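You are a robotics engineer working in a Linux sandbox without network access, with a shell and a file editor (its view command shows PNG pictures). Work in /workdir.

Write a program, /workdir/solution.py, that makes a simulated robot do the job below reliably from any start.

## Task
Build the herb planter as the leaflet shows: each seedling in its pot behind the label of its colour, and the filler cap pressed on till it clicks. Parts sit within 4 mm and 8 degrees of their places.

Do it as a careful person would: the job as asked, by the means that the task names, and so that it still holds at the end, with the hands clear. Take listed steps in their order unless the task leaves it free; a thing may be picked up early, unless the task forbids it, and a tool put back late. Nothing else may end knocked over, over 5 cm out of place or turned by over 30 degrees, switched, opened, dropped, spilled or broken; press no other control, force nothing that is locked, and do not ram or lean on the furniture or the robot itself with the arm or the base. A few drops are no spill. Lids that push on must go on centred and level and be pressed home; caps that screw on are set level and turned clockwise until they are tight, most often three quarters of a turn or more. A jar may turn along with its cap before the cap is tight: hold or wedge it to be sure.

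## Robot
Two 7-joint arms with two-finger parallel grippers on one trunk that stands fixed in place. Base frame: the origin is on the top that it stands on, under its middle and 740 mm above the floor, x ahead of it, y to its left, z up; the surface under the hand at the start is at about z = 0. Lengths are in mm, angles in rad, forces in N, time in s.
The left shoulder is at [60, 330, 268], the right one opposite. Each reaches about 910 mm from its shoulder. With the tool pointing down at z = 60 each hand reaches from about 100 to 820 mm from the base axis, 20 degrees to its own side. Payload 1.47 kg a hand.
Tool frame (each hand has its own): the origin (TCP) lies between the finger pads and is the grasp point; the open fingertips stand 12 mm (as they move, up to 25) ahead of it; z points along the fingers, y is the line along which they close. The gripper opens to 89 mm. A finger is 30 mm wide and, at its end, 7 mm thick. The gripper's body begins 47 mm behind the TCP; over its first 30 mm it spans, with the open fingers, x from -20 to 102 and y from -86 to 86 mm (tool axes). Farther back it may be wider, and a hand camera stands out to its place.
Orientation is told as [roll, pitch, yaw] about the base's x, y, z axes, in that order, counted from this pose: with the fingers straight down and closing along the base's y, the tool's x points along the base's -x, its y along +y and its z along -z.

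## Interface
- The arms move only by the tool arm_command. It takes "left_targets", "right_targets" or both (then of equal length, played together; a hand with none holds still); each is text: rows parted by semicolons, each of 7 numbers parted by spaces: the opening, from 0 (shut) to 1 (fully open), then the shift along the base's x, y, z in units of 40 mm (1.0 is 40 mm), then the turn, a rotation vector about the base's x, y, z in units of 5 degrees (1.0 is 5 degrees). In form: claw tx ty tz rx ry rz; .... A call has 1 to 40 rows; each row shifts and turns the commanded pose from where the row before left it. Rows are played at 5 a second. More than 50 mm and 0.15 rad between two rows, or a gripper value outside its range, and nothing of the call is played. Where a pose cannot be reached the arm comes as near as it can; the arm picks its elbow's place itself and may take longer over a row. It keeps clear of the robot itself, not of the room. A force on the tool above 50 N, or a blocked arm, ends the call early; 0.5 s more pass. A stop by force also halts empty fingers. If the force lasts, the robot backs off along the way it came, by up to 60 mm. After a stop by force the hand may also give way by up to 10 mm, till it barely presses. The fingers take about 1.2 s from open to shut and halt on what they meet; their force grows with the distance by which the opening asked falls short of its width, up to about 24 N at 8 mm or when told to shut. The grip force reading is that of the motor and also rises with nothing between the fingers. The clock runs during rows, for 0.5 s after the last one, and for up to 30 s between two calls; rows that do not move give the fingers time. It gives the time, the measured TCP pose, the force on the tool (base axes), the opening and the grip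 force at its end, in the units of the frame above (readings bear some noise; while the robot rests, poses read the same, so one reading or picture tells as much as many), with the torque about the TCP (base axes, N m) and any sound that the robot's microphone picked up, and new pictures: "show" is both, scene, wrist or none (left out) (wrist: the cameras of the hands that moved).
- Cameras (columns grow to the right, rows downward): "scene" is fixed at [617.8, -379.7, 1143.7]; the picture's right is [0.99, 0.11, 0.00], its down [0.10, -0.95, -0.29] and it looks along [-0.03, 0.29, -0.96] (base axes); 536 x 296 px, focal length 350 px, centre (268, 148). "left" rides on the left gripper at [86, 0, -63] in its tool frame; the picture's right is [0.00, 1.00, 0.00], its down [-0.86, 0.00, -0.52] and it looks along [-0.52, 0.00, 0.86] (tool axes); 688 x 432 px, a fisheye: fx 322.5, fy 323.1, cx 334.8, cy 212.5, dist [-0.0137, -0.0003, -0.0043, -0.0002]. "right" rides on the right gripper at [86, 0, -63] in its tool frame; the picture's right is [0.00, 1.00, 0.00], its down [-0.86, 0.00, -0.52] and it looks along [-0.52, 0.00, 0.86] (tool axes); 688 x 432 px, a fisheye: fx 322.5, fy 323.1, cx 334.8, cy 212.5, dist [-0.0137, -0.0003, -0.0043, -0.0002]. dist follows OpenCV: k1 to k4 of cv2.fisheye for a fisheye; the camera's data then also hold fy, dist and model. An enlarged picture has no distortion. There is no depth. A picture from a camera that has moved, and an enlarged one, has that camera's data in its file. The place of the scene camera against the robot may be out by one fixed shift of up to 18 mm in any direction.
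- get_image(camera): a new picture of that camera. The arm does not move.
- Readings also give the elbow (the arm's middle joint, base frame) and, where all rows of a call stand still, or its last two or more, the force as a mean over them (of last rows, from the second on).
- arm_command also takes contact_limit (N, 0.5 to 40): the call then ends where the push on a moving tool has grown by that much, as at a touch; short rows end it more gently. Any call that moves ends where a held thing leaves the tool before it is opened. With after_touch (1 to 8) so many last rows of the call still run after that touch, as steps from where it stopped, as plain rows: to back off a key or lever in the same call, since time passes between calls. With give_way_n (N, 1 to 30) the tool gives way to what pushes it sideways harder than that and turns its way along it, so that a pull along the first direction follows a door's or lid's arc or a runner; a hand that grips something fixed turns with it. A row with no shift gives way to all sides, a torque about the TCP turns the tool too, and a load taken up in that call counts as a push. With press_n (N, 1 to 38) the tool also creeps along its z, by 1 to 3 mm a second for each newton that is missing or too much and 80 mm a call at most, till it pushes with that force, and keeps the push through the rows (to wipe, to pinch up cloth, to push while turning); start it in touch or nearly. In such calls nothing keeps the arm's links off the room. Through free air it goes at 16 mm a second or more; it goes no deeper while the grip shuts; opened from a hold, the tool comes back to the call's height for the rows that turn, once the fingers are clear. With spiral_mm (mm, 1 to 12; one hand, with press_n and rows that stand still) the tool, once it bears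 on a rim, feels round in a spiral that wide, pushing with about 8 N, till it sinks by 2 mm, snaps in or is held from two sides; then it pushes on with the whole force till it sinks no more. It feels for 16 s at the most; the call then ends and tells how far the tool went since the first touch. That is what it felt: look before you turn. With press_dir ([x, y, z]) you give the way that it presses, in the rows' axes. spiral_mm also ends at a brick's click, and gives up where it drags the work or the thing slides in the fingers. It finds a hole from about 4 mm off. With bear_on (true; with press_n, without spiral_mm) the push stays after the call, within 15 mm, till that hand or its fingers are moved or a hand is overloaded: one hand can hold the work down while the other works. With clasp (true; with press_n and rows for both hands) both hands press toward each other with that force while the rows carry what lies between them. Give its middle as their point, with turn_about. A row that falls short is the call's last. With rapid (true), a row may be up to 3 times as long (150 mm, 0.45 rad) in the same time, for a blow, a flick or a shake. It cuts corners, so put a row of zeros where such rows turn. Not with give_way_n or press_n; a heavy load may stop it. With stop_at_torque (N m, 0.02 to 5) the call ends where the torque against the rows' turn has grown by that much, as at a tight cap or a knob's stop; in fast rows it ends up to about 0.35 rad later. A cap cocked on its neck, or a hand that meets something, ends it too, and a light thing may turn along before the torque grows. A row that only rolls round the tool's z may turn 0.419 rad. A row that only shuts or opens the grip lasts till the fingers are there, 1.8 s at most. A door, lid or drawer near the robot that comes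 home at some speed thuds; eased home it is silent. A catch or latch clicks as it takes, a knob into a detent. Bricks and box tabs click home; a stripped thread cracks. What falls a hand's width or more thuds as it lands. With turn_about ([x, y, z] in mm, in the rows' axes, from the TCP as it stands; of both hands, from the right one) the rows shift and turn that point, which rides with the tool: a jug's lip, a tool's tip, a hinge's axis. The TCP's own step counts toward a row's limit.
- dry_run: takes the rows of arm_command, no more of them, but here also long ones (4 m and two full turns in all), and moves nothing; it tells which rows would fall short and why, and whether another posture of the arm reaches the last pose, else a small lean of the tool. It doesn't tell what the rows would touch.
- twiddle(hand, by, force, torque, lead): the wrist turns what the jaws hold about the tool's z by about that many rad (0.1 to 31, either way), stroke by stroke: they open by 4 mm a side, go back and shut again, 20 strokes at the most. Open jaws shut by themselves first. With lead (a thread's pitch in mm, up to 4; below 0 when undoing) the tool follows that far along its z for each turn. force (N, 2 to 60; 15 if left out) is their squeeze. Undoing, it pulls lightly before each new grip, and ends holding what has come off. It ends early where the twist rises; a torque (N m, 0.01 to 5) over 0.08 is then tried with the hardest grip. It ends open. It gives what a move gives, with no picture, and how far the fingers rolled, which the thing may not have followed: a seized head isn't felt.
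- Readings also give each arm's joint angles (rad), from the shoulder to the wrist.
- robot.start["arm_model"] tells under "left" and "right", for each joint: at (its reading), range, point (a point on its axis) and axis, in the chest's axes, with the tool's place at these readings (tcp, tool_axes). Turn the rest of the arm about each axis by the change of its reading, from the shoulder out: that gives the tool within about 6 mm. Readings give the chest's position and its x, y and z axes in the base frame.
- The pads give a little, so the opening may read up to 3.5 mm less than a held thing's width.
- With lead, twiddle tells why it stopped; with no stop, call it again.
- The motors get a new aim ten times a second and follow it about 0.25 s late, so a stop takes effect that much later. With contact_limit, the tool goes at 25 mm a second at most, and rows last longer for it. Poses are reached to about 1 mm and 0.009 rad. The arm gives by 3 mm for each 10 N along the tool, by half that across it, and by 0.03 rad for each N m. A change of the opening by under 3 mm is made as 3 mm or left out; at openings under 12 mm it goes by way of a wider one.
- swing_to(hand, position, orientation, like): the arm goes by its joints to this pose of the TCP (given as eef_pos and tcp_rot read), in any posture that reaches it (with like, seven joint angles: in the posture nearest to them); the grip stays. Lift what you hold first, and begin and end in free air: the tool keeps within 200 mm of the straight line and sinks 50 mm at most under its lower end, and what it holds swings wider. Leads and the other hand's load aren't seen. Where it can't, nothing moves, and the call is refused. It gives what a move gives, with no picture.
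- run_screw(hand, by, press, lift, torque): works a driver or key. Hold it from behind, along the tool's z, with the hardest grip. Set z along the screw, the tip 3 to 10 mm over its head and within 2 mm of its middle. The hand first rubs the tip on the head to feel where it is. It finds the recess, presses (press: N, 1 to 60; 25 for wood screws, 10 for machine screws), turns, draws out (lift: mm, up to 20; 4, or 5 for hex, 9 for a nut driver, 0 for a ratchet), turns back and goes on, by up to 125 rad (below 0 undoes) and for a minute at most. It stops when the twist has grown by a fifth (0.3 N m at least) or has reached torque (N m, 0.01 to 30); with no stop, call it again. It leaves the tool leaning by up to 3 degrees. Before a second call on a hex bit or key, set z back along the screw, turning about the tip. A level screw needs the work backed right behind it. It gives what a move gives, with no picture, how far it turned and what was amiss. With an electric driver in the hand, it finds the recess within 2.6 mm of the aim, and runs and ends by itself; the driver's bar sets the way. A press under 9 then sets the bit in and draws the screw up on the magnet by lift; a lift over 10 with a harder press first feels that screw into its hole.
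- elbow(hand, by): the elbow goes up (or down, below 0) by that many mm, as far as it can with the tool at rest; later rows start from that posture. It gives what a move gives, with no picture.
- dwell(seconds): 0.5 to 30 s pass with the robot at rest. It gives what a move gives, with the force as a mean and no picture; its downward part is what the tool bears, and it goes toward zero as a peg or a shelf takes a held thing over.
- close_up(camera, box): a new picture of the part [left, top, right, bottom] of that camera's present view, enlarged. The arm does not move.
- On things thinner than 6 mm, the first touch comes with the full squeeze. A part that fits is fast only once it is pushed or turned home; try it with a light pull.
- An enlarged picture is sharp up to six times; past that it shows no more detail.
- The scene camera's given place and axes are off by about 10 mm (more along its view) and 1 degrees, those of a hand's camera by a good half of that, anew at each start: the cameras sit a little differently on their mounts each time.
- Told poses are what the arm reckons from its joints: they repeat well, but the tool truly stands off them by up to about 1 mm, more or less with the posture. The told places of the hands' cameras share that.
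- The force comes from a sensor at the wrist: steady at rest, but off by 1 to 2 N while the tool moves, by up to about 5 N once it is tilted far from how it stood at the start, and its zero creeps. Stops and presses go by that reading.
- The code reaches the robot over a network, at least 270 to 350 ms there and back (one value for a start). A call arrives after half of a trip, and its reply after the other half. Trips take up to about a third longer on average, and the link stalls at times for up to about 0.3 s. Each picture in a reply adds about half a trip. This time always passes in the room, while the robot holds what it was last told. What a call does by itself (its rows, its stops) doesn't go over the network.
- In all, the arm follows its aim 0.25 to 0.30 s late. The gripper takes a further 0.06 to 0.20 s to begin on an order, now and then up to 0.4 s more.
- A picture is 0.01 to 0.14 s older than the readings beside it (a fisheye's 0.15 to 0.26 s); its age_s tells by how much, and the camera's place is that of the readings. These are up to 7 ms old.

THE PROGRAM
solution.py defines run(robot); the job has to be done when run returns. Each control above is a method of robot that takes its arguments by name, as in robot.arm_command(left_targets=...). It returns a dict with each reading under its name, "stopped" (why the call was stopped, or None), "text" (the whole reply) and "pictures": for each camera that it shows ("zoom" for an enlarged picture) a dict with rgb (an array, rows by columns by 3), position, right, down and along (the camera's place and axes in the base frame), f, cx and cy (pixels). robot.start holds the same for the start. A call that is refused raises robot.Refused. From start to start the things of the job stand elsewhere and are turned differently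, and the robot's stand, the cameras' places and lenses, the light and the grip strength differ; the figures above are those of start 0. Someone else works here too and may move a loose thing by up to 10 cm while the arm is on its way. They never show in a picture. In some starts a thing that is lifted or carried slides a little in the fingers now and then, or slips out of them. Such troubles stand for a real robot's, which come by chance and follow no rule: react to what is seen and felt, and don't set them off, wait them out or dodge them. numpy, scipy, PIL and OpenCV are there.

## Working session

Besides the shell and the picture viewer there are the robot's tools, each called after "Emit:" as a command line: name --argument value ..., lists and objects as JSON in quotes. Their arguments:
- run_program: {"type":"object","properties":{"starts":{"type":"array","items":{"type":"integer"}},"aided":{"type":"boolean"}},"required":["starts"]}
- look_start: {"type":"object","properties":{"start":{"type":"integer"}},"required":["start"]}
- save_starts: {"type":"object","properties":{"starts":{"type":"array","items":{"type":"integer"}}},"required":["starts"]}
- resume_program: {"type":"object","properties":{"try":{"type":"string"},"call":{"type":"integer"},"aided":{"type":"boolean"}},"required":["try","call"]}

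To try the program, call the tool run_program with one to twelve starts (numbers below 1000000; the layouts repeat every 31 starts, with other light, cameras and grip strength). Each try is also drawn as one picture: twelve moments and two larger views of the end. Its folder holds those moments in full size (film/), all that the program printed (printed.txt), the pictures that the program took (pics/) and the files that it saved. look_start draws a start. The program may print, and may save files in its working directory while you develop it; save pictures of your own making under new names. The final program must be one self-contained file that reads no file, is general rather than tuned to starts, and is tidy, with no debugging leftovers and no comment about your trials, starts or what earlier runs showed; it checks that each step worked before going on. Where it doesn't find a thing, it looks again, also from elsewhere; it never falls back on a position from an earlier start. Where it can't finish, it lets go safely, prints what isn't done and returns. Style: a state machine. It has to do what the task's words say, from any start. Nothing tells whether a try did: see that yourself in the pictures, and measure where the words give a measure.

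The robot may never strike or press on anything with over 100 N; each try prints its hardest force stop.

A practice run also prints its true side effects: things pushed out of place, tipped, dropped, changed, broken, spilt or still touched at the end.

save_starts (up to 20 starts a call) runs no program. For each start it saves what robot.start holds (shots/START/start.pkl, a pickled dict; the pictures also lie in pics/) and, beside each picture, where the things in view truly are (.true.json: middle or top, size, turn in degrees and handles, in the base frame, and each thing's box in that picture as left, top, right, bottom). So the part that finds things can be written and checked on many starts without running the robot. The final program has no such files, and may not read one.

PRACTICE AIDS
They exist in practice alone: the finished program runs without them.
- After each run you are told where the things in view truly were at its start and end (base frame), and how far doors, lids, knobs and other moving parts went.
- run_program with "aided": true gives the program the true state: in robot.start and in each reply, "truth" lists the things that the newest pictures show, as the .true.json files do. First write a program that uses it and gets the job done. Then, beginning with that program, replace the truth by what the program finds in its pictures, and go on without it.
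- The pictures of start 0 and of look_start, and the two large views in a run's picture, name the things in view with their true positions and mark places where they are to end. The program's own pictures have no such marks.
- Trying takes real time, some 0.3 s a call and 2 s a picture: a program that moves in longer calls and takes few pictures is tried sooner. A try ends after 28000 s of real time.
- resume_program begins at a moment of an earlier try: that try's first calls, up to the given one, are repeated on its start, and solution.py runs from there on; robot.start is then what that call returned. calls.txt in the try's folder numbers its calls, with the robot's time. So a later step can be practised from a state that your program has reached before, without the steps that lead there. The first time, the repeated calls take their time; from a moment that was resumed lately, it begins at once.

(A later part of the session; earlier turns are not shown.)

```bash
cd /workdir/dev; sed -n 275,400p src/70_job.py; cat harness.py; cat mkresume.py
```

```text
        self.balance_white(deck)
        note('calibrated', pr(match.pose), round(match.edges, 2), 'mount', pr(self.arm.mount_error), self.arm.white_balance, 'mat', pr(self.mat))
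        return self.map_parts

    def map_parts(self):
        """Finds all parts, the board that they lie on, and the holders that the labels and the gauge stand in."""
        for kind in self.kinds.values():
            self.room.search(kind, self.views)
        self.room.find_board(self.views, self.mat, self.room.of_kind(self.kinds['deck'])[0].pose)
        for part in self.room.parts:
            if part.kind.name.endswith(('label', 'gauge')) and tilt_of(part.pose) < 12:
                self.room.mark(part.pose[:2, 3], 9, BOARD_TOP + 16)
        return self.choose

    # ------------------------------------------------------------------------------------------------ taking a part

    def choose(self):
        """Picks the leaflet's next step, a part for it and a way to move it. A part astray on the deck goes first."""
        step = self.step = next((step for step in self.steps if step.part is None), None)
        if step and self.lacking():
            return self.search
        if self.doubtful:
            return self.check_again
        if step is None and not self.clicked:
            return self.press
        if any(not other.inspected for other in self.uncovered() if step is None or step.under is other):
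            return self.inspect
        if step is None:
            return self.leave
        step.tries += 1
        if step.tries > MOST_TRIES:
            raise Stuck(f'the {step.kind.name} will not go into its place')
        options = []
        for self.part in self.room.loose(step.kind):
            planner = Planner(self.arm, self.room, self.part)
            seat = self.seat(step) if step.carrier else self.site()
            plans = planner.plans([seat], np.clip(step.depth - 4, 0, 9))
            rank = not self.room.over_deck(self.part.middle), plans[0].cost if plans else np.inf
            options.append((rank, planner, seat, plans))
        options.sort(key=lambda option: option[0])
        for _, planner, seat, plans in options:
            direct = planner.first_feasible(plans, step.failed)
            self.part, self.seating = planner.part, direct is not None
            self.plan = direct or planner.detour(self.spots, seat, step.failed)
            if self.plan:
                note('plan' if direct else 'detour', self.part.kind.name, self.part.middle.round(), 'cost %.1f' % self.plan.cost, 'w', self.plan.grip.width, 'take', pr(self.part.pose @ self.plan.hold @ HAND_DOWN), 'leave', pr(self.plan.goal @ self.plan.hold @ HAND_DOWN), len(plans))
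                return self.approach
        self.part = options[0][1].part
        return self.look_closer

    def search(self):
        """Looks from many sides for the parts that the map lacks, beginning where parts were last seen."""
        room, self.arm.asked = self.room, FULL_OPENING
        targets = [part.middle * (1, 1, 0) for part in reversed(room.lost) if room.missing(part.kind)][:3]
        for reach, count in ((300, 3), (380, 4)):
            for target in targets + [np.array(sight[0]) for sight in SURVEY]:
                views = list(islice(self.look_around(target, reach), count))
                for view in views:
                    room.refresh(view)
                for kind in self.kinds.values() if views else ():
                    room.search(kind, views, target)
                if not self.lacking():
                    return self.choose
            room.phantoms.clear()
        if not room.loose(self.step.kind):
            raise Stuck(f'no {self.step.kind.name} is to be seen')
        self.elusive = list(filter(room.missing, self.kinds.values()))
        return self.choose

    def look_closer(self):
        """The part can't be taken as it lies. Before room is made for it, it is made sure of from near by."""
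        self.arm.asked = FULL_OPENING
        views = list(islice(self.look_around(self.part.middle, 220), 2)) if self.steps[1].part else []
        match = self.room.locate(self.part, views) if views else Match(self.part.pose)
        note('closer', pr(match.pose), 'E%.2f C%.2f' % (match.edges, match.colours), truth_of(self.part))
        if not match.good:
            return self.start_afresh
        self.part.pose, self.part.score = match.pose, 1.0
        return self.make_room

    def make_room(self):
        """If the part lies against the planter, that is pushed away from it on the mat."""
        trough = self.steps[0].part
        walls = [trough.pose @ spin(z=90 * side) @ shift(trough.kind.shape.size[side % 2] / 2) for side in range(4)]
        gaps = [carried(inv(wall), self.part.middle)[0, 0] for wall in walls]
        gap, wall = max(gaps), walls[np.argmax(gaps)]
        way = -wall[:3, 0]
        on_mat = [length for length in range(22, SHOVE + 1, 5)
                  if (abs(carried(inv(self.mat), trough.middle + length * way)[0, :2]) < MAT_PLAY).all()]
        stroke = Planner(self.arm, self.room, trough).shove(wall, on_mat[-1]) if on_mat and -10 < gap < 70 else None
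        note('shove', gap, way, on_mat[-1:], stroke and pr(stroke[0] @ HAND_DOWN))
        if stroke is None:
            return self.push_clear
        self.arm.set_opening(0)
        if self.travel(stroke[0]):
            self.arm.follow(stroke[1:], 4, contact_limit=32)
            pushed = max(0, distance(self.arm.pose, stroke[0]) - 11)
            note('pushed', pushed, self.arm.force, self.arm.reading['stopped'])
            self.room.move(trough, shift(*pushed * way) @ trough.pose)
            self.arm.follow([shift(*-8 * way) @ self.arm.pose], 5)
        self.rise(LOOK_HEIGHT)
        self.arm.asked = FULL_OPENING
        self.room.strike_off(self.part)
        if not any(map(self.track_planter, self.look_around(trough.middle, 330))):
            raise Stuck('the planter is not to be seen')
        return self.choose

    def push_clear(self):
        """A part that lies too near other things to be taken is pushed into the open."""
        stroke = Planner(self.arm, self.room, self.part).nudge(NUDGE)
        note('nudge', self.part.middle, stroke and (pr(stroke[0] @ HAND_DOWN), (stroke[1] - stroke[0])[:2, 3]))
        if stroke is None:
            return self.start_afresh
        self.arm.set_opening(0)
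        if self.travel(stroke[0]):
            self.arm.follow(stroke[1:], 3, contact_limit=4)
            note('nudged', self.arm.pose[:3, 3] - stroke[1][:3, 3], self.arm.force, self.arm.reading['stopped'])
            self.part.pose = shift(*(self.arm.pose - stroke[0])[:2, 3]) @ self.part.pose
        self.rise(LOOK_HEIGHT)
        self.room.strike_off(self.part)
        return self.choose

    def start_afresh(self):
        """No grip was found: the arm takes its usual posture, and the parts are looked for anew."""
        self.go_home()
        self.step.failed, self.step.tries = (), self.step.tries + 1


# ---- development harness (not part of the final program)
import pickle as _pickle, traceback as _tb, time as _time, zlib as _zlib, base64 as _b64
DROP = globals().get('DROP', 0.0); SNAP = globals().get('SNAP'); ONLY = globals().get('ONLY')
class _Proxy:
    def __init__(s, robot):
        s._r = robot; s.start = dict(robot.start); s.Refused = robot.Refused; s.log = []; s.truth = robot.start.get('truth'); s.clock = 0
        s.job = None; s.state = None; s.drop_in = None; s.base = 0
        s.rng = np.random.default_rng(int(abs(robot.start.get('right_eef_pos', [1])[0]) * 1000) + globals().get('SEED', 0))
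    def raw(s, name, **k):
        try: r = getattr(s._r, name)(**k)
        except s._r.Refused as e:
            s.log.append((name, k, {'refused': str(e)})); print('   refused', name, str(e)[:150]); raise
        q = dict(r)
        if q.get('pictures'):
            q['pictures'] = {c: dict(p, rgb=cv2.imencode('.png', p['rgb'])[1]) for c, p in q['pictures'].items()}
        if r.get('truth') is not None and r.get('pictures'): s.truth = r['truth']
        s.clock = r.get('clock', s.clock)
        s.log.append((name, k, q)); return r
    def arm_command(s, **k):
        if s.drop_in is not None and s.state == 'carry' and 'right_targets' in k and 'contact_limit' not in k:
            rows = k['right_targets'].split('; '); r = int(s.drop_in * max(1, len(rows) - 3)); s.drop_in = None
            shut = rows[0].split()[0]; wide = '%.4f' % min(1, (s.job.plan.grip.width + 25) / 89)
            rows = rows[:r] + [wide + ' ' + row.split(' ', 1)[1] for row in rows[r:r + 2]] + [wide + ' 0 0 0 0 0 0'] * 2
            a = s.raw('arm_command', right_targets='; '.join(rows))
            note('INJECTED drop', s.job.part.kind.name, a['right_eef_pos'])
            s.raw('arm_command', right_targets='; '.join([wide + ' 0 0 1 0 0 0'] * 2))
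            a = dict(s.raw('arm_command', right_targets='; '.join([shut + ' 0 0 0 0 0 0'] * 2)))
            a['stopped'] = 'the held thing left the tool'; return a
        return s.raw('arm_command', **k)
    def __getattr__(s, name):
        return lambda **k: s.raw(name, **k)
def _snap(j):
    parts = j.room.parts + j.room.lost + j.room.phantoms
    return _zlib.compress(_pickle.dumps(dict(start={k: v for k, v in PROXY.start.items() if k not in ('pictures', 'truth')}, parts=[(p.kind.name, p.pose, p.score, p.placed) for p in parts], n=(len(j.room.parts), len(j.room.lost)),
        steps=[(parts.index(t.part) if t.part in parts else None, t.tries, t.inspected, t.failed) for t in j.steps], fixed=j.room.fixed, mat=j.mat, spots=j.spots,
        mount=j.arm.mount_error, wb=j.arm.white_balance, asked=j.arm.asked, clicked=j.clicked, sounds=j.arm.sounds, pose=j.arm.pose, reading={k: v for k, v in j.arm.reading.items() if k not in ('pictures', 'truth')})))
def _restore(j, d):
    parts = [Part(j.kinds[n], *rest) for n, *rest in d['parts']]; a, b = d['n']
    j.room.parts, j.room.lost, j.room.phantoms, j.room.fixed = parts[:a], parts[a:a + b], parts[a + b:], d['fixed']
    for t, (i, t.tries, t.inspected, t.failed) in zip(j.steps, d['steps']): t.part = None if i is None else parts[i]
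    j.mat, j.spots, j.clicked = d['mat'], d['spots'], d['clicked']
    j.arm.mount_error, j.arm.white_balance, j.arm.asked, j.arm.sounds, j.arm.pose = d['mount'], d['wb'], d['asked'], d['sounds'], d['pose']
def run(robot):
    import builtins
    p = _Proxy(robot); globals()['PROXY'] = p; t0 = _time.process_time(); snaps = {}
    trace = open('trace.txt', 'w')
    def note(*a):
        if a[0] == '>':
            p.state = a[1]
            if a[1] == 'choose': snaps[p.base + len(p.log)] = _snap(p.job)
            if a[1] == 'lift':
                j = p.job; chance = DROP * (1 if j.step.tries == 1 else 0.25) * (0.3 if j.step in j.steps[:2] else 1)
                if globals().get('SWIVEL') and j.step.tries == 1 and j.steps.index(j.step) in SWIVEL:
                    arm, g, how = j.arm, j.plan.grip, SWIVEL[j.steps.index(j.step)]
                    if how == 'blind':
                        m = j.measure_in_hand
                        def blind(v):
                            r = m(v); j.seen = False; j.measure_in_hand = m; return r
                        j.measure_in_hand = blind
                    else:
                        to = [arm.pose @ PADS @ spin(y=s * how) @ inv(PADS) for s in (1, -1)]
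                        to = min(to, key=lambda t: j.planner().rise(t, hand_points(g.width, g.wide)) + tilt_of(t @ HAND_DOWN) / 20 + min(arm.strain(t), 99))
                        to = shift(z=j.planner().rise(to, hand_points(g.width, g.wide))) @ to
                        builtins.print('INJECTED swivel', j.part.kind.name, pr(inv(arm.pose) @ to), file=trace)
                        arm.set_opening(g.wide); arm.follow([to, to]); arm.set_opening(g.shut); arm.slipped = False
                p.drop_in = p.rng.random() ** 0.7 if p.rng.random() < chance else None
        builtins.print('[%3d %4.0fs p%d]' % (p.base + len(p.log), p.clock, sum(1 for l in p.log if l[2].get('pictures'))), *a, file=trace, flush=True)
    def both(*a):
        note(*a); builtins.print(*a)
    globals()['note'] = note; globals()['print'] = both
    np.set_printoptions(suppress=True, precision=2, linewidth=160)
    try:
        if SNAP:
            d = _pickle.loads(_zlib.decompress(_b64.b64decode(SNAP[1]))); p.base = SNAP[0]
            p.start = {**d['start'], **d['reading'], **{k: v for k, v in p.start.items() if v is not None and k != 'arm_model'}}
        p.job = Job(p)
        if SNAP:
            j = p.job; _restore(j, d); j.prepare = j.choose; j.step = next((t for t in j.steps if t.part is None), None)
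            if j.step: j.step.tries = 0
            if globals().get('FIRST'): j.part = j.room.loose(j.step.kind)[0]; j.prepare = getattr(j, FIRST)
            if globals().get('MORE'):
                last = j.steps[j.steps.index(j.step) + MORE - 1]; ch = j.choose
                def choose(): return j.leave if last.part else ch()
                j.choose = choose
        p.job.run()
    except Exception: both(_tb.format_exc())
    finally:
        both('calls', len(p.log), 'clock', p.clock, 'cpu', round(_time.process_time() - t0), 'MB', __import__('resource').getrusage(0).ru_maxrss // 1024, 'limits', [__import__('resource').getrlimit(i) for i in (0, 2, 9)])
        _pickle.dump((dict(p.start), p.log), open('log.pkl', 'wb')); _pickle.dump(snaps, open('snaps.pkl', 'wb'))
def pr(T):
    return '(%.1f %.1f %.1f) r(%.1f %.1f %.1f)' % (*T[:3, 3], *Rotation.from_matrix(T[:3, :3]).as_euler('xyz', degrees=True))
_NAME = {'basil seedling':'green seedling','perilla seedling':'purple seedling','marjoram seedling':'yellow seedling','basil label':'green label','perilla label':'purple label','marjoram label':'yellow label','pot':'pot','cloche':'cloche','gauge':'gauge','cap':'cap','trough':'trough','deck':'deck'}
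def truth_of(part):
    T = [t for t in (PROXY.truth or []) if any(k in t['name'] and v == part.kind.name for k, v in _NAME.items())]
    if not T: return ''
    t = min(T, key=lambda t: norm(part.middle - t['centre'])); return 'truth %s yaw %s tilt %s' % (t['centre'], t['yaw'], t['tilt'])
def truth_in_hand(job, view):
    T = [t for t in (PROXY.truth or []) if any(k in t['name'] and v == job.part.kind.name for k, v in _NAME.items())]
    if not T: return ''
    P = view.tool @ job.in_hand; mid = carried(P, [job.part.kind.shape.size * (0, 0, 0.5)])[0]
    t = min(T, key=lambda t: norm(mid - t['centre'])); return 'TRUE-est %s tilt %s/%.0f' % (((t['centre'] - mid) @ view.tool[:3, :3]).round(1), t['tilt'], tilt_of(P))
Arm.force = property(lambda s: np.array(s.reading[s.side + '_contact_force']))
# mkresume.py RUN START CALL ["extra python"] : builds ../solution.py to resume at the last choose at or before CALL
from off import *
import base64,os
run,start,call=map(int,sys.argv[1:4]); S=pickle.load(open(f'/workdir/runs/{run:03d}_start{start}/snaps.pkl','rb'))
c=max(k for k in S if k<=call); d=pickle.loads(zlib.decompress(S[c]))
if d['fixed'].min()>=0:
    r=Room.__new__(Room); r.fixed=d['fixed']; r.find_board(traced(run,start)[1][:11],d['mat'],shift(430,41))
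open('/tmp/x_res.py','w').write(f"\nSNAP = ({c}, {base64.b64encode(zlib.compress(pickle.dumps(d)))!r})\n{sys.argv[4] if len(sys.argv)>4 else ''}\n")
os.system('/workdir/dev/mk.sh dev /tmp/x_res.py'); print('try',f'{run:03d}_start{start}','call',c)
```

```bash
cd /workdir/dev; cat src/50_room.py
```

```text
# ---------------------------------------------------------------------------------------------------- the room

MAP_CORNER, MAP_SIZE = np.array([-100, -560]), (1050, 1000)  # the area within the arms' reach, in cells of 1 mm
OFF_TABLE, BOARD_TOP, TALL = -50.0, 10.0, 330.0
BOARD = (734, 288, BOARD_TOP)
BOARD_FROM_MAT, EDGE_FROM_MAT = 255, 122  # from the mat's middle to that of the board, and to the table's edge


class Heights:
    """How high things stand over each place of the table."""

    def __init__(self, grid):
        self.grid = grid

    @staticmethod
    def cells(points):
        index = np.clip(points[..., :2] - MAP_CORNER, 0, np.array(MAP_SIZE) - 1).astype(int)
        return index[..., 0], index[..., 1]

    @staticmethod
    def rectangle(pose, length, width):
        """A mask of the cells that lie in a rectangle round this pose."""
        corners = carried(pose, np.array([(1, 1, 0), (-1, 1, 0), (-1, -1, 0), (1, -1, 0)]) * (length, width, 0) / 2)
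        outline = np.rint(corners[:, 1::-1] - MAP_CORNER[::-1]).astype(np.int32)
        return cv2.fillConvexPoly(np.zeros(MAP_SIZE, np.uint8), outline, 1) > 0

    def grown(self, margin):
        disc = cv2.getStructuringElement(cv2.MORPH_ELLIPSE, (2 * margin + 1,) * 2)
        return Heights(cv2.dilate(self.grid, disc))

    def gaps(self, points):
        """How far each point is above what stands under it."""
        return points[..., 2] - self.grid[self.cells(points)]


@dataclass(eq=False)
class Part:
    kind: Kind
    pose: np.ndarray
    score: float = 1.0
    placed: bool = False

    @property
    def middle(self):
        return carried(self.pose, self.kind.shape.middle)[0]

    @property
    def lowest(self):
        return carried(self.pose, self.kind.shape.bulk(3000))[:, 2].min()

    def overlaps(self, other):
        return norm(self.middle - other.middle) < 0.7 * self.kind.shape.size[:2].max()

    def may_rest_on(self, heights, most_sunk=0.2, play=(-7, 30)):
        """Whether the part neither hangs in the air nor is sunk into other things."""
        gaps = heights.gaps(carried(self.pose, self.kind.shape.bulk(300)))
        return gaps.min() < play[1] and (gaps < play[0]).mean() < most_sunk

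    def covers(self, view, pixel):
        """Whether the part shows its colour at this pixel."""
        hull = view.hull(carried(self.pose, self.kind.shape.skin[self.kind.mark]))
        return cv2.pointPolygonTest(hull, pixel.tolist(), True) > -3


def beside_fingers(view, points):
    return view.read(view.clear, view.project(points)) > 0


def in_the_open(view, points):
    return view.read(view.beyond_load, view.project(points)) > 0


class Room:
    """What the pictures have shown of the table and the parts on it."""

    def __init__(self, arm, idle_arm):
        self.parts, self.idle_arm = [], idle_arm.shoulder[:2]
        self.columns = arm.shoulder[:2], self.idle_arm
        self.lost = []      # parts that were not where the map had them
        self.phantoms = []  # those of them that may never have been there
        self.fixed = np.zeros(MAP_SIZE, np.float32)
        for place, radius in zip(((0, 0), *self.columns), (45, 55, 55)):
            self.mark(place, radius, TALL)

    def mark(self, place, radius, height):
        """Notes something round that stays where it is."""
        cv2.circle(self.fixed, tuple(int(c) for c in (place - MAP_CORNER)[::-1]), radius, height, -1)

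    def of_kind(self, kind):
        return [part for part in self.parts if part.kind is kind]

    def loose(self, kind):
        return [part for part in self.of_kind(kind) if not part.placed]

    def heights(self, without=None):
        grid = self.fixed.copy()
        for part in self.parts:
            if part is not without:
                points = carried(part.pose, part.kind.shape.surface[:, :3])
                np.maximum.at(grid, Heights.cells(points), points[:, 2].astype(np.float32))
        return Heights(grid)

    def sight(self, without=None):
        """A test of which points a view can show, with the other parts standing in the way."""
        heights, steps = self.heights(without), np.arange(2.0, 130, 2.5)[:, None]

        def hidden(view, points):
            rays = (view.eye - points) / norm(view.eye - points, axis=1, keepdims=True)
            marched = points[:, None] + rays[:, None] * steps
            return ((heights.gaps(marched) < -1) & (heights.grid[Heights.cells(marched)] > 0)).any(axis=1)

        def visible(view, points):
            batches = np.array_split(points, len(points) // 4000 + 1)
            return in_the_open(view, points) & ~np.concatenate([hidden(view, batch) for batch in batches])

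        return visible

    @staticmethod
    def ground_picture(views, measure, cell, height=0):
        """The mean over the views of some measure of their pixels, laid on a level plane."""
        x, y = np.indices(np.array(MAP_SIZE) // cell) * cell + MAP_CORNER[:, None, None]
        ground, total, weights = np.dstack([x, y, 0 * x + height]), 0, 1e-6
        for view in views:
            pixels = view.project(ground)
            weight = view.read(view.clear, pixels) * np.maximum(view.eye[2] / norm(ground - view.eye, axis=2) - 0.4, 0)
            total, weights = total + weight * view.read(measure(view), pixels), weights + weight
        return total / weights

    def find_deck(self, shape, views, height, tilts, cell=3):
        """The best match for the deck, tried both ways round where its bright plate fits the table's picture best."""
        bright = self.ground_picture(views, lambda view: view.rgb.min(axis=2), cell, height + DECK_TOP)
        plate = np.pad(shape.cells[2:-2:cell, 2:-2:cell, 4] > 0, 4).astype(np.float32)
        side, guesses, visible = int(norm(bright.shape)), [], self.sight()
        grain = np.random.default_rng(0).normal(0, 8, (side, side))  # keeps blank areas from matching
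        for yaw in range(0, 360, 5):
            corner = shift(*MAP_CORNER + np.array(MAP_SIZE) / 2) @ spin(z=yaw) @ shift(*[-side * cell / 2] * 2)
            offset = (corner[:2, 3] - MAP_CORNER) / cell
            turned = affine_transform(bright, corner[:2, :2], offset, (side, side), order=1)
            likeness = cv2.matchTemplate((turned + grain).astype(np.float32), plate, cv2.TM_CCOEFF_NORMED)
            index = np.unravel_index(likeness.argmax(), likeness.shape)
            guesses.append((likeness.max(), corner @ shift(*(index + np.array(plate.shape) / 2) * cell, height)))
        pose = max(guesses, key=lambda guess: guess[0])[1]
        seen_in = best_views(shape, pose, views, visible, count=2)
        return max((fit(shape, pose @ spin(z=turn) @ spin(x=tilt), (6, 6, 8, 4, 3, 3), [view], visible)
                    for turn, tilt, view in product((0, 180), tilts, seen_in)), key=lambda match: match.edges)

    def find_mat(self, views, cell=3):
        """The pose of the green work mat, or None."""
        mask = (self.ground_picture(views, lambda view: view.colours['mat'], cell) > 50).astype(np.uint8)
        cells = np.argwhere(cv2.morphologyEx(mask, cv2.MORPH_OPEN, np.ones((9, 9), np.uint8)))
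        if len(cells) * cell ** 2 < 150 ** 2:
            return None
        middle, sides, yaw = cv2.minAreaRect((cells * cell + MAP_CORNER).astype(np.float32))
        return shift(*middle) @ spin(z=(yaw + 90 * (sides[0] < sides[1]) + 90) % 180 - 90)

    def find_stand(self, views, mat, cell=5):
        """Marks large pale things but the arms, such as the leaflet's stand, as tall; wood is warmer in colour."""
        def paleness(view):
            balanced = cv2.GaussianBlur(view.rgb, (0, 0), 1.5) * view.arm.white_balance
            return 1 - (balanced[..., 0] - balanced[..., 2]) / np.maximum(balanced.max(axis=2), 1)

        mask = (self.ground_picture(views, paleness, cell) > 0.885).astype(np.uint8)
        for column in self.columns:
            cv2.circle(mask, tuple(int(c) for c in (column - MAP_CORNER)[::-1] / cell), 350 // cell, 0, -1)
        mask = cv2.morphologyEx(mask, cv2.MORPH_OPEN, np.ones((3, 3), np.uint8))
        known = [mat[:2, 3]] + [part.middle[:2] for part in self.parts]
        for contour in cv2.findContours(mask, cv2.RETR_EXTERNAL, cv2.CHAIN_APPROX_SIMPLE)[0]:
            hull = cv2.convexHull(contour) * cell
            outside = [cv2.pointPolygonTest(hull, (place - MAP_CORNER)[::-1].tolist(), False) < 0 for place in known]
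            if cv2.contourArea(hull) > 200 ** 2 and all(outside):
                cv2.fillConvexPoly(self.fixed, hull, TALL)

    def find_board(self, views, mat, deck):
        """Marks the board, which lies beside the mat and under the deck, and the table's edge beyond the mat."""
        shape = Shape(*BOARD).block('plain', *BOARD[:2], 0, BOARD_TOP, edges=('top',))
        side = np.sign((inv(mat) @ deck)[1, 3])
        match = fit(shape, mat @ shift(y=side * BOARD_FROM_MAT), (15, 10, 0.1, 0.02, 0.02, 1.5), views, in_the_open)
        note('board', pr(match.pose), round(match.edges, 2))
        beyond = mat @ shift(y=-side * (EDGE_FROM_MAT + 1000))
        self.fixed[Heights.rectangle(match.pose, *BOARD[:2]) & (self.fixed < BOARD_TOP)] = BOARD_TOP
        self.fixed[Heights.rectangle(beyond, 2000, 2000) & (self.fixed == 0)] = OFF_TABLE

    def over_deck(self, spot):
        """The deck, if this spot is on it or close beside it."""
        for part in self.parts:
            if part.kind.name == 'deck' and (abs(carried(inv(part.pose), [spot])[0, :2]) < (190, 110)).all():
                return part
        return None

    def strange(self, view, colour):
        """A mask of the pixels that show this colour where no part of the map should."""
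        rows, columns = np.array(view.rgb.shape[:2]) // 3 + 1
        nearest = np.full((rows, columns), 9999)  # twice the distance of what is seen there, odd if of another colour
        for part in self.parts if any(colour in part.kind.shape.skin for part in self.parts) else ():
            surface = part.kind.shape.surface[:int(200 * part.kind.shape.size[0])]
            surface = surface[surface[:, 3] >= OPAQUE]
            points = carried(part.pose, surface[:, :3])
            column, row = np.clip(view.project(points) / 3, 0, (columns - 1, rows - 1)).astype(int).T
            depth = norm(points - view.eye, axis=1).astype(int)
            alike = [MATERIALS.index(name) for name in (colour, 'plain') if colour in part.kind.shape.skin]
            np.minimum.at(nearest, (row, column), 2 * depth + ~np.isin(surface[:, 3], alike))
        known = np.kron(nearest % 2 == 0, np.ones((3, 3), np.uint8))[:view.rgb.shape[0], :view.rgb.shape[1]]
        return (view.colours[colour] > 50) * view.beyond_load * (1 - cv2.dilate(known, np.ones((5, 5), np.uint8)))

    def resting(self, kind, view, pixel, area):
        """Guesses for a part that shows as this patch of its colour, and rests flat on table, board or deck."""
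        deck, mark = self.over_deck(view.point_at(pixel, 40)), kind.shape.skin[kind.mark]
        supports = [BOARD_TOP / 2] + ([deck.pose[2, 3] + DECK_TOP] if deck else [])
        for support, rest in product(supports, kind.rests):
            anchor = carried(rest.pose, mark - (0, 0, rest.bias)).mean(axis=0)
            pose = shift(*view.point_at(pixel, support + anchor[2]) - anchor) @ rest.pose
            if 0.2 < area / (cv2.contourArea(view.hull(carried(pose, mark))) + 1) < 2.0:
                yield replace(rest, pose=pose)

    def leaning(self, kind, views, around, cell=3):
        """For the places in free space where the views agree best on the kind's colour: guesses at all slants."""
        grid = np.moveaxis(np.mgrid[-150:150:cell, -150:150:cell, 1:140:cell], 0, -1) + around * (1, 1, 0)
        heights, visible, mark = self.heights(), self.sight(), kind.shape.skin[kind.mark]
        shown, strange = [], False
        for view in views:
            layers = np.dstack([view.colours[kind.mark], self.strange(view, kind.mark)])
            seen = np.array([view.read(layers, view.project(plane)) for plane in grid])
            shown, strange = shown + [seen[..., 0]], strange | (seen[..., 1] > 0)
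        likely = strange & ((np.array(shown) > 50).sum(axis=0) > 1) & (heights.grown(2).gaps(grid) > 1)
        votes, size = np.zeros(likely.shape), np.ptp(mark, axis=0).max()
        votes[likely] = sum(visible(view, grid[likely]) * (s[likely] / 100 - 0.6) for view, s in zip(views, shown))
        votes = gaussian_filter(np.maximum(votes, 0), size / cell / 4, mode='constant')
        for _ in range(4):
            if votes.max() > 0.03:
                place = grid.reshape(-1, 3)[votes.argmax()]
                note('patch', kind.name, place, round(votes.max(), 2))
                votes[norm(grid - place, axis=-1) < size] = 0
                guesses = [replace(rest, pose=shift(*place - carried(rest.pose, mark).mean(axis=0)) @ rest.pose)
                           for rest in kind.slants]
                yield [guess for guess in guesses if Part(kind, guess.pose).may_rest_on(heights)]

    @staticmethod
    def identify(kind, guesses, sifting, views, visible):
        """The part that fits best, beginning at these guesses. They are first sifted in a few of the views."""
        sifted, best = [], Match(np.eye(4))
        for guess in guesses:
            edges, colours = agreement(outlines_of(kind.shape, guess.pose, sifting, in_the_open), guess.pose, 1)
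            sifted.append((edges + colours / 2 - 3 * guess.doubt, guess))
        for rank, (promise, guess) in enumerate(sorted(sifted, key=lambda entry: -entry[0])[:2 + 2 * len(sifting)]):
            if promise < 0.08 or (rank >= len(sifting) and best.score < 0.2):
                break
            seen_in = best_views(kind.shape, guess.pose, views, visible, sifting[0])
            match = fit(kind.shape, guess.pose, guess.spread, seen_in, visible, trusted=False)
            match = right_way_up(kind, match, seen_in, visible)
            best = max(best, replace(match, doubt=guess.doubt), key=lambda m: m.score)
        return Part(kind, best.pose, best.score) if best.telling else None

    def sightings(self, kind, views, wanted, around=None):
        """The parts of this kind that these views show and the map lacks; round a given spot, also leaning ones."""
        visible, heights, found = self.sight(), self.heights(), []

        def sure(score):
            return [part for part in found if part.score > score]

        def consider(guesses, sifting):
            part = self.identify(kind, guesses, sifting, views, visible)
            if part and self.has_room_for(part, heights) and not any(map(part.overlaps, sure(part.score))):
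                found[:] = [other for other in found if not other.overlaps(part)] + [part]

        for view in views:
            for pixel, area in blobs(self.strange(view, kind.mark)):
                spot = view.point_at(pixel, 30)[:2] - MAP_CORNER
                within = (spot > 90).all() and (spot < np.array(MAP_SIZE) - 50).all()
                if within and len(sure(SURE)) < wanted and not any(part.covers(view, pixel) for part in sure(SURE)):
                    consider(self.resting(kind, view, pixel, area), [view])
        for guesses in () if around is None else self.leaning(kind, views, around):
            if len(sure(SURE + 0.05)) < wanted:
                consider(guesses, views[:3])
        note('search', kind.name, wanted, len(views), [(p.middle.round(), round(tilt_of(p.pose)), round(p.score, 2)) for p in found])
        return sorted(found, key=lambda part: -part.score)[:wanted]

    def missing(self, kind):
        return kind.count - len(self.of_kind(kind))

    def search(self, kind, views, around=None):
        """Adds to the map the parts of this kind that it lacks and that these views show."""
        if self.missing(kind) and kind.name == 'deck':
            ways = [(18, (0,))] + [(height, range(-24, 25, 12)) for height in (25, 45) if around is not None]
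            match = max((self.find_deck(kind.shape, views, *way) for way in ways), key=lambda m: m.edges)
            note('deck', pr(match.pose), round(match.edges, 2))
            self.parts += [Part(kind, match.pose)] * int(match.edges > 0.5)
        elif self.missing(kind):
            self.parts += self.sightings(kind, views, self.missing(kind), around)

    def strike_off(self, part):
        """Takes a part off the map, to be looked for anew. If it was never seen plainly, it may have been nothing."""
        self.parts.remove(part)
        self.lost.append(part)
        if part.score < SURE:
            self.phantoms.append(part)

    def has_room_for(self, part, heights):
        """Whether a part may truly be where it seems to be. Where two looks came to nothing, it has to be plain."""
        mapped, vain = (sum(other.kind is part.kind and other.overlaps(part) for other in others)
                        for others in (self.parts, self.phantoms))
        taken = mapped or (vain > 1 and part.score < SURE)
        plausible = part.may_rest_on(heights, 0.5 if part.score > SURE else 0.2)
        return plausible and not taken and self.fixed[Heights.cells(part.middle)] < TALL

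    def measure(self, part, views, spread, guess=None):
        return fit(part.kind.shape, part.pose if guess is None else guess, spread, views, self.sight(without=part))

    def locate(self, part, views):
        """Measures a loose part. A small one that seems to rest on table or board is taken to rest just so."""
        free, flats, kind = self.measure(part, views, (2.5, 2.5, 2, 2.5, 2.5, 2)), [], part.kind
        ground, sight = Heights(np.minimum(self.fixed, BOARD_TOP)), part.middle - views[-1].eye
        near = [pose for pose in (part.pose, free.pose)
                if kind.shape.size[0] < 100 and norm(turn_between(pose, kind.settled(pose))) < 8]
        for pose, height in product(near[:1], (0, BOARD_TOP)):
            flat = shift(z=height) @ kind.settled(pose)
            step = carried(flat - pose, kind.shape.middle)[0, 2]
            flat = shift(*sight[:2] * step / sight[2]) @ flat
            if abs(step) < 14 and Part(kind, flat).may_rest_on(ground, 0.04, (-3, 3)):
                flats.append(self.measure(part, views, (2.5, 2.5, 0.4, 0.1, 0.1, 2), flat))
                flats[-1].doubt += 0.008 * max(0, abs(step) - 2)
        sunk = -np.percentile(ground.gaps(carried(free.pose, kind.shape.bulk(300))), 3)
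        free.pose = shift(*sight * np.clip(sunk, 0, 5) / sight[2]) @ free.pose
        flat = max(flats, key=lambda match: match.score, default=free)
        note('free', pr(free.pose), round(free.score, 2), 'flat', [(round(m.pose[2, 3]), round(m.score, 2)) for m in flats])
        best = flat if flat.score > free.score - (0.14 if flat.edges > 0.5 else 0.08) else free
        return right_way_up(kind, best, views, self.sight(without=part))

    def move(self, part, pose):
        """Updates a part's pose; the parts of the planter move together."""
        change = pose @ inv(part.pose)
        for other in self.parts:
            if other is part or (part.placed and other.placed):
                other.pose = change @ other.pose

    def refresh(self, view, but=None):
        """Looks anew for the loose parts that this view should show, but doesn't."""
        for part in [part for part in self.parts if not part.placed and part is not but]:
            outline = Outline(view, part.kind.shape, part.pose, in_the_open)
            if outline.share < 0.7 or outline.scale < 0.8 or self.shows(outline, part):
                continue
            outline = Outline(view, part.kind.shape, part.pose, self.sight(without=part))
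            if outline.share > 0.7 and part.kind.mark in outline.skin and not self.shows(outline, part):
                note('gone', part.kind.name, part.middle.round(), outline.edge_score(part.pose, 1), outline.colour_score(part.pose))
                self.strike_off(part)
                self.search(part.kind, [view])

    @staticmethod
    def shows(outline, part):
        return outline.edge_score(part.pose, 1) + outline.colour_score(part.pose) > 0.5


def best_views(shape, pose, views, visible, first=None, count=3):
    """The few views that show most of a shape at this pose."""
    def worth(view):
        points = carried(pose, shape.bulk(60) + (0, 0, 1))
        return np.inf if view is first else visible(view, points).mean() ** 2 * view.scale_at(points[0])

    return sorted(views, key=worth, reverse=True)[:count]
```

```bash
cd /workdir/dev; cat src/35_parts.py src/60_plan.py
```

```text
# ---------------------------------------------------------------------------------------------------- the parts

HERBS = {'green': -95, 'purple': -25, 'yellow': 45}  # the leaflet's order, with each herb's place along the deck
POT_ROW, LABEL_ROW = 14, -37
FILLER, GAUGE_HOLE = (104, -22), (104, 26)
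LEDGE, RIM, DECK_TOP = 42.0, 48.6, 6.0
LEANS = (0, 10, -10, 20, -20, 30, -30, 45, -45)
SIDE_LEANS = (45, -45, 60, -60, 90, -90, 115, -115, 135, -135)


def trough_shape():
    shape = Shape(272, 112, RIM).block('teal', 272, 112, 0, RIM)
    shape.block('air', 260, 100, LEDGE, RIM, edges=('bottom', 'top'))
    shape.block('air', 250, 90, 4, LEDGE, edges=('top',))
    return shape.block('plain', 250, 90, 0, 4, edges=())


def deck_shape():
    shape = Shape(258, 98, 20).block('white', 258, 98, 0, DECK_TOP)
    for x in HERBS.values():
        shape.turned('air', [(21, 0), (21, DECK_TOP)], x, POT_ROW)
        shape.block('plain', 19, 10, DECK_TOP, 20, x, LABEL_ROW, edges=('top',))
        shape.block('air', 13, 4, 0, 20, x, LABEL_ROW, edges=('top',))
    for place, outer, inner in ((FILLER, 11.7, 8.8), (GAUGE_HOLE, 8.6, 5.5)):
        shape.turned('plain', [(outer, DECK_TOP), (outer, 18.4)], *place)
        shape.turned('air', [(inner, 0), (inner, 17.4), (inner + 1, 18.4)], *place, rounded=(0, 2))
    return shape


def seated_deck_shape():
    """The deck with the trough's rim round it, which shows even where the deck's own outline glares."""
    return deck_shape().block('air', 272, 112, RIM - LEDGE, RIM - LEDGE, edges=('top',))


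def pot_shape():
    shape = Shape(49, 49, 40).turned('clay', [(18, 0), (20, 2), (20, 26), (24.5, 26), (24.5, 40)], rounded=(0, 2))
    return shape.turned('air', [(17, 4), (17, 38), (19, 40)], rounded=(0,))


def seedling_shape(colour):
    shape = Shape(32, 32, 68).turned('soil', [(13.5, 0), (16, 12), (16, 44.5), (14.5, 46)], rounded=(1, 3))
    return shape.turned(colour, [(3, 50), (10, 55), (11, 61), (7, 67)], edged=False)


def cloche_shape():
    shape = Shape(56, 56, 80).turned('glass', [(28, 0), (28, 52), (22, 61), (7, 66)], rounded=(2, 3))
    return shape.turned('teal', [(7, 66), (7, 78), (5, 80)], rounded=(2,))


def label_shape(colour):
    shape = Shape(38, 6, 42).block('plain', 12, 3, 0.7, 24.7, edges=('bottom', 'upright'))
    return shape.block(colour, 37.8, 5.6, 24.7, 42)


def gauge_shape():
    shape = Shape(15, 15, 76).turned('plain', [(5, 0.5), (5, 40)], rounded=(1,))
    shape.turned('pale', [(7.5, 40), (7.5, 75)])
    return shape.turned('red', [(7.5, 42), (7.5, 54)])


def cap_shape():
    shape = Shape(26, 26, 19).turned('blue', [(6.8, 0), (8.3, 1.5), (8.3, 8)], rounded=(1, 2))
    return shape.turned('blue', [(13, 8), (13, 16.5), (10.5, 19)], rounded=(2,))


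@dataclass
class Grip:
    """A way to hold a part: the tool's pose in the part's frame, the part's width there, and the jaws' openings."""
    pose: np.ndarray
    width: float
    wide: float
    shut: float
    slack: float  # how far short of this pose the fingers still hold
    cost: float


def grips(width, floor, slack, waists=(), depth=12.0, place=np.eye(4), leans=LEANS, play=16.0, squeeze=None, cost=0.0):
    """Grips across this width, leaning about the line along which the fingers close.

    From above, the fingers come down to the part's height floor. A part that lies on its side they hold at one of
    the heights waists, reaching past its axis by depth. Without a squeeze they are told to shut.
    """
    tips = []
    for lean in leans:
        sin = np.sin(np.radians(lean))
        tips.append((lean, 10 * sin, floor + 14 * abs(sin), slack, cost))
    for waist, lean in product(waists, SIDE_LEANS):
        sin, cos = np.sin(np.radians(lean)), np.cos(np.radians(lean))
        x, z = np.sign(sin) * (depth - 14 * abs(cos)), waist - 11 * abs(sin) * np.sign(round(cos, 3))
        tips.append((lean, x, z, max(2.5, depth - 4), cost + 1))
    return [Grip(place @ tool_pose((x, 0, z), 0, lean) @ shift(z=-fingertip(width)), width, width + play,
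                 width - squeeze if squeeze else 0.0, *others) for lean, x, z, *others in tips]


@dataclass
class Rest:
    """A way in which a part may stand or lie, how far a guess at it may be off, and how unlikely it is."""
    pose: np.ndarray
    spread: tuple
    doubt: float
    bias: float = 0.0  # how much nearer to its foot its patch of colour is centred than when it stands


def rests(shape, tipped, yaws=(0,), sway=0.7, doubt=0.0, bias=0.0):
    centred = tipped @ shift(z=-shape.size[2] / 2)
    pose = shift(z=-carried(centred, shape.bulk(3000))[:, 2].min()) @ centred
    off = 3 + 0.025 * shape.size[0]
    turn = np.ptp(yaws) / len(yaws) / 2 + 0.01
    return [Rest(spin(z=yaw) @ pose, (off, off, 5, sway, sway, turn), doubt, bias) for yaw in yaws]


@dataclass(eq=False)
class Kind:
    """A sort of part. mark is the colour by which it is found; turns are the yaws that leave it looking the same."""
    name: str
    shape: Shape
    mark: str
    turns: range
    grips: list
    rests: list
    count: int = 1
    stands: bool = True      # whether it stays upright on a bare top
    twin: np.ndarray = None  # how it is turned over where it looks much the same from above either way up

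    @cached_property
    def slants(self):
        """All the ways in which it may lean on something."""
        rolls = range(0, 180, 30) if len(self.turns) == 2 else (0,)
        return [Rest(spin(z=yaw) @ spin(y=tilt) @ spin(z=roll), (4, 4, 4, 7, 7, 7), 0.06)
                for tilt in range(0, 181, 20)
                for yaw in np.linspace(0, 360, 1 + int(18 * np.sin(np.radians(tilt))), endpoint=False)
                for roll in rolls]

    @cached_property
    def lying(self):
        """Some of the ways in which it may lie on its side."""
        poses = [rest.pose for rest in self.rests if 70 < tilt_of(rest.pose) < 100]
        return poses[::len(poses) // 13 + 1]

    def settled(self, pose):
        """The pose nearest to this one in which the part rests on the table, with its middle over the same spot."""
        ups = [((pose @ spin(z=turn))[:3, :3] @ row[:3], row[3])
               for row in np.unique([rest.pose[2] for rest in self.rests], axis=0) for turn in self.turns]
        up, height = max(ups, key=lambda pair: pair[0][2])
        turned = frame(axes=Rotation.align_vectors([(0, 0, 1)], [up])[0].as_matrix() @ pose[:3, :3])
        return shift(*(carried(pose - turned, self.shape.middle))[0, :2], height) @ turned

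    def nearest_turn(self, pose, other):
        """Of the poses that look the same as this one, that which is turned least from the other."""
        return min((pose @ spin(z=turn) for turn in self.turns), key=lambda turned: norm(turn_between(turned, other)))


def catalogue():
    half, full, flip = range(0, 180, 15), range(0, 360, 15), range(0, 360, 180)

    def round_kind(name, shape, mark, holds, tipped, **others):
        poses = rests(shape, spin()) + rests(shape, spin(), sway=8, doubt=0.03)
        for tip in tipped:
            poses += rests(shape, spin(y=tip), full[::2] if tip < 180 else (0,), sway=2, doubt=0.05)
        return Kind(name, shape, mark, full, holds, poses, **others)

    trough, deck = trough_shape(), deck_shape()
    wall, web = shift(y=-50.5), shift((HERBS['purple'] + HERBS['yellow']) / 2, POT_ROW)
    by_wall = [grip for yaw in flip for grip in grips(11, 8, 8, place=wall @ spin(z=yaw), leans=(0,), play=25)]
    by_web = [grip for yaw in (90, 270) for grip in grips(28, -5, 7, place=web @ spin(z=yaw), leans=(0,), play=30)]
    by_knob_or_glass = grips(14, 66, 4, play=20) + grips(56, 32, 8, (36, 14), cost=1.0)
    on_head = shift(z=27) @ spin(y=180)
    kinds = [Kind('trough', trough, 'teal', flip, by_wall, rests(trough, spin(), half, sway=2.5)),
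             Kind('deck', deck, 'white', range(1), by_web, []),
             round_kind('pot', pot_shape(), 'clay', grips(49, 28.5, 4, (33,)), (80, 180), count=3),
             round_kind('cloche', cloche_shape(), 'teal', by_knob_or_glass, (90, 106, 134), count=3),
             round_kind('gauge', gauge_shape(), 'red', grips(15, 54, 8, (60,), 6, play=20), (90,), stands=False),
             round_kind('cap', cap_shape(), 'blue', grips(26, 9.3, 3, (13,), 9), (54, 90, 180), twin=on_head)]
    gently = grips(32, 34, 5, (32, 18), squeeze=3.0)
    by_sides = grips(38, 27, 6, (33, 43), 2, place=spin(z=90))
    by_faces = grips(5.6, 29, 4, (33,), -4, play=14, cost=2.0)
    lying = shift(z=21.3) @ spin(x=90)
    by_ends = [grip for yaw in flip for grip in grips(41.3, -2, 1.2, place=lying @ spin(z=yaw), cost=1.0)]
    for colour in HERBS:
        seedling, label = seedling_shape(colour), label_shape(colour)
        poses = rests(label, spin(), half) + rests(label, spin(x=90), full, sway=2, doubt=0.05, bias=7)
        kinds += [round_kind(colour + ' seedling', seedling, colour, gently, (90,)),
                  Kind(colour + ' label', label, colour, flip, by_sides + by_faces + by_ends, poses, stands=False)]
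    return {kind.name: kind for kind in kinds}


@dataclass(eq=False)
class Step:
    """One part of the leaflet: its seat in the frame of what carries it, and how deep that lies under its mouth."""
    kind: Kind
    carrier: Kind
    seat: np.ndarray
    depth: float
    under: 'Step' = None     # the step whose part this one covers
    overshoot: float = 2.5   # how far the hand goes on once the part should rest
    part: 'Part' = None
    proud: float = 0.0       # how far above its seat the part was left, to be pressed home
    tries: int = 0
    inspected: bool = False
    failed: tuple = ()       # poses of the hand in which a grip came to nothing


def leaflet(kinds):
    trough, deck, herbs = kinds['trough'], kinds['deck'], HERBS.items()
    pots = [Step(kinds['pot'], deck, shift(x, POT_ROW, -20), 26, overshoot=0) for _, x in herbs]
    seedlings = [Step(kinds[colour + ' seedling'], deck, shift(x, POT_ROW, -16), 36, under=pot)
                 for (colour, x), pot in zip(herbs, pots)]
    cloches = [Step(kinds['cloche'], deck, shift(x, POT_ROW, DECK_TOP), 14, under=seedling)
               for (_, x), seedling in zip(herbs, seedlings)]
    labels = [Step(kinds[colour + ' label'], deck, shift(x, LABEL_ROW, DECK_TOP), 14) for colour, x in herbs]
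    gauge = Step(kinds['gauge'], deck, shift(*GAUGE_HOLE, -21.7), 40)
    cap = Step(kinds['cap'], deck, shift(*FILLER, 10.4), 9)
    return [Step(trough, None, np.eye(4), 0, overshoot=6), Step(deck, trough, shift(z=LEDGE), RIM - LEDGE),
            *pots, *seedlings, *cloches, *labels, gauge, cap]

# ---------------------------------------------------------------------------------------------------- planning

CLEARANCE = 14.0        # between what moves and what it passes
FREE_LEVEL = 105.0      # an empty hand crosses the table above all loose parts
CARRY_LEVEL = 36.0      # a load passes above the board and its holders
SAFE_LEVEL = 230.0
LOOK_HEIGHT = 85.0
MOST_LEAN = 62.0
BERTHS = {(0, 0, -130): 165, (86, 0, -63): 120}  # how far these points of the hand keep from the idle arm's column


@dataclass
class Plan:
    """How a part is to be moved: the tool's pose in the part's frame, and the part's pose at the end."""
    grip: Grip
    hold: np.ndarray
    goal: np.ndarray
    cost: float


class Planner:
    """Chooses grips and ways among all things but the part that is handled."""

    def __init__(self, arm, room, part=None):
        self.arm, self.part, self.idle_arm = arm, part, room.idle_arm
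        self.heights = room.heights(without=part)
        self.tight, self.loose = self.heights.grown(2), self.heights.grown(8)
        low = Heights(np.where(self.heights.grid < TALL, self.heights.grid, 0)).grown(int(CLEARANCE))
        self.wide = Heights(np.maximum(low.grid, self.tight.grid))

    def rise(self, tool, hand):
        """How far the hand must be raised from this pose to stand clear."""
        return max(0.0, 1 - self.tight.gaps(carried(tool, hand)).min())

    def stance(self, tool, hand, allowance=0):
        """What speaks against this pose of the hand; infinite where it can't be taken."""
        lean = tilt_of(tool @ HAND_DOWN)
        cost = self.arm.strain(tool) + lean / 40 + max(0, lean - 47) / 4 if lean < MOST_LEAN else np.inf
        rise = self.rise(tool, hand) if cost < np.inf else np.inf
        if rise > allowance:
            return np.inf
        crowding = (self.loose.gaps(carried(tool, hand)) + rise < 0).sum()
        sight = np.linspace(carried(tool, [(12, 0, 45)])[0], (tool @ CAMERA_MOUNT)[:3, 3], 30)[8:] + (0, 0, 20)
        blind = self.heights.gaps(sight).min() < 0
        nearness = max(0, *list(BERTHS.values()) - norm(carried(tool, list(BERTHS))[:, :2] - self.idle_arm, axis=1))
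        return cost + rise / 5 + min(crowding / 30, 2) + 2 * blind + nearness / 4 + 12 * abs(tool[2, 1])

    def plans(self, goals, drop):
        """All ways to bring the part to one of these poses, the best first; it may be let go that far above it."""
        part, found = self.part, []
        turns = [spin(z=turn) for turn in part.kind.turns]
        for grip in part.kind.grips:
            hand = hand_points(grip.width, grip.wide)
            ends = [(self.stance(goal @ turn @ grip.pose, hand, drop), goal @ turn) for goal in goals for turn in turns]
            ends = [(cost, end) for cost, end in ends if cost < np.inf]
            for turn in turns if ends else ():
                take = part.pose @ turn @ grip.pose
                cost = grip.cost + self.stance(take, hand, grip.slack)
                if cost < np.inf:
                    cost, end = min(((cost + more + norm(turn_between(take, end @ grip.pose)) / 200, end)
                                     for more, end in ends), key=lambda option: option[0])
                    found.append(Plan(grip, turn @ grip.pose, end @ inv(turn), cost))
        return sorted(found, key=lambda plan: plan.cost)

    def free(self, spots):
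        crowded = self.heights.grown(30)
        return [spot for spot in spots if crowded.gaps(carried(spot, self.part.kind.shape.bulk(300))).min() > -3]

    def detour(self, spots, seat, failed):
        """A plan to stand the part up on one of the spots, else to lay it down where it can be taken better."""
        kind, free = self.part.kind, self.free(spots)
        upright = free if kind.stands else []
        plan = self.first_feasible(self.plans(upright, 2), failed)
        if plan is None:
            poses = [spot @ pose for spot in free[:2] + free[2:][-1:] for pose in kind.lying]
            plan = self.first_feasible(self.plans(self.handiest(poses, [seat] + upright[:1]), 2), failed)
        return plan

    def parking(self, spots, hold, plan):
        """The hand's pose that sets the part down as it is held: upright or lying on a spot, else where it was."""
        kind, free, hand = self.part.kind, self.free(spots), hand_points(plan.grip.width, plan.grip.wide)
        for poses, drop in (([np.eye(4)] * kind.stands, 3), (kind.lying, 12)):
            tools = [spot @ pose @ spin(z=turn) @ hold for spot, pose, turn in product(free, poses, kind.turns)]
            costs = [self.stance(tool, hand, drop) + norm(turn_between(self.arm.pose, tool)) / 200 for tool in tools]
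            if min(costs, default=np.inf) < 8:
                return tools[np.argmin(costs)]
        return self.part.pose @ plan.hold

    def handiest(self, poses, goals):
        """Of these poses of the part, the few from which it can best be brought to one of the goals."""
        part, costs = self.part, []
        for pose in poses:
            self.part = Part(part.kind, pose)
            costs.append(min([plan.cost for plan in self.plans(goals, 2)], default=np.inf))
        self.part = part
        return [poses[i] for i in np.argsort(costs)[:8] if costs[i] < np.inf]

    def first_feasible(self, plans, failed):
        """The first of these plans that the arm finds within its reach; the likes of failed grips are skipped."""
        refused = list(failed)
        for plan in plans:
            take, leave = self.part.pose @ plan.hold, plan.goal @ plan.hold
            unlike = [norm(turn_between(take, other)) + distance(take, other) > 25 for other in refused]
            if len(refused) < 30 and all(unlike):
                load = carried(inv(plan.hold), self.part.kind.shape.bulk(1500))
                way = self.route(self.arm.pose, shift(z=LOOK_HEIGHT) @ take, plan.grip.wide) + [take]
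                if self.arm.can_follow(way + self.route(take, leave, plan.grip.width, load)):
                    return plan
                note('refused', 'cost %.1f' % plan.cost, pr(take @ HAND_DOWN), pr(leave @ HAND_DOWN))
                refused.append(take)
        return None

    def shove(self, wall, length):
        """Two poses of the shut hand, between which it pushes the trough that far by this wall; or None."""
        hand, options, outward = hand_points(0), [], wall[:3, 0]
        for along, lean, yaw in product(range(-100, 101, 20), (0, 20, 40), range(0, 360, 90)):
            touch = wall @ shift(16, along, 36) @ spin(y=lean) @ tool_pose((0, 0, fingertip(0)), yaw)
            start, end = shift(*8 * outward) @ touch, shift(*-length * outward) @ touch
            if abs(carried(inv(self.part.pose), touch[:3, 3])[0, :2] / self.part.kind.shape.size[:2]).min() < 0.42:
                options.append((self.stance(start, hand) + self.stance(touch, hand) + abs(along) / 15, (start, end)))
        return self.first_stroke(options)

    def nudge(self, length):
        """Two poses of the shut hand, between which its fingertips push the part into the open; or None."""
        points, hand, options = carried(self.part.pose, self.part.kind.shape.bulk(1500)), hand_points(0), []
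        low, high = max(points[:, 2].min(), 0), points[:, 2].max()
        level = (self.heights.grid >= 0) & (self.heights.grid < low + 4)
        space = distance_transform_edt(level) - distance_transform_edt(~level)
        for bearing, height in product(range(0, 360, 15), (low + 1.5, low + BOARD_TOP + 1.5)):
            way, reached = spin(z=bearing)[:3, 0], points[points[:, 2] > height + 1]
            gain = np.mean([space[Heights.cells(points + share * length * way)].min() for share in (0.25, 0.5, 1, 1)])
            if gain <= 0 or len(reached) <= 50:
                continue
            for yaw, lean in product(range(0, 360, 30), (0, 25, -25, 45, -45)):
                tool = tool_pose((*reached.mean(axis=0)[:2], height), yaw, lean)
                tool = tool @ shift(-16 * np.sign(lean), 0, -fingertip(0))
                fingers = carried(tool, hand)
                back = (fingers[fingers[:, 2] < high + 5] @ way).max() - (reached @ way).min() + 5
                poses = [shift(*way * (ahead - back)) @ tool for ahead in np.linspace(0, length + 5, 3)]
                cost = sum(self.stance(pose, hand, 1) for pose in poses) + back / 5 - 0.6 * gain
                options.append((cost + 4 * (1 - len(reached) / len(points)), poses[::2]))
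        return self.first_stroke(options)

    def first_stroke(self, options):
        """Of these costs and strokes of the shut hand, the cheapest stroke that the arm can make; or None."""
        for cost, (start, end) in sorted(options, key=lambda option: option[0])[:12]:
            if cost < np.inf and self.arm.can_follow(self.route(self.arm.pose, start, 0) + [end]):
                return start, end
        return None

    def route(self, start, goal, opening, load=None):
        """Poses from start to goal: straight up, across as low as is safe, and straight down."""
        track = self.arm.track(start, goal)
        moving = hand_points(opening) if load is None else np.vstack([hand_points(opening), load])
        level = FREE_LEVEL if load is None else CARRY_LEVEL
        needed = []
        for pose in track:
            points = carried(pose, moving)
            needed.append(pose[2, 3] + max(0, CLEARANCE - self.wide.gaps(points).min(), level - points[:, 2].min()))
        apart = abs(np.subtract.outer(*[np.arange(len(track))] * 2))
        levels = (np.array(needed) - 18 * np.maximum(apart - 1, 0)).max(axis=1)
        way = [shift(z=z - pose[2, 3]) @ pose for z, pose in zip(levels, track)]
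        return [way[0], *way, way[-1], goal]
```

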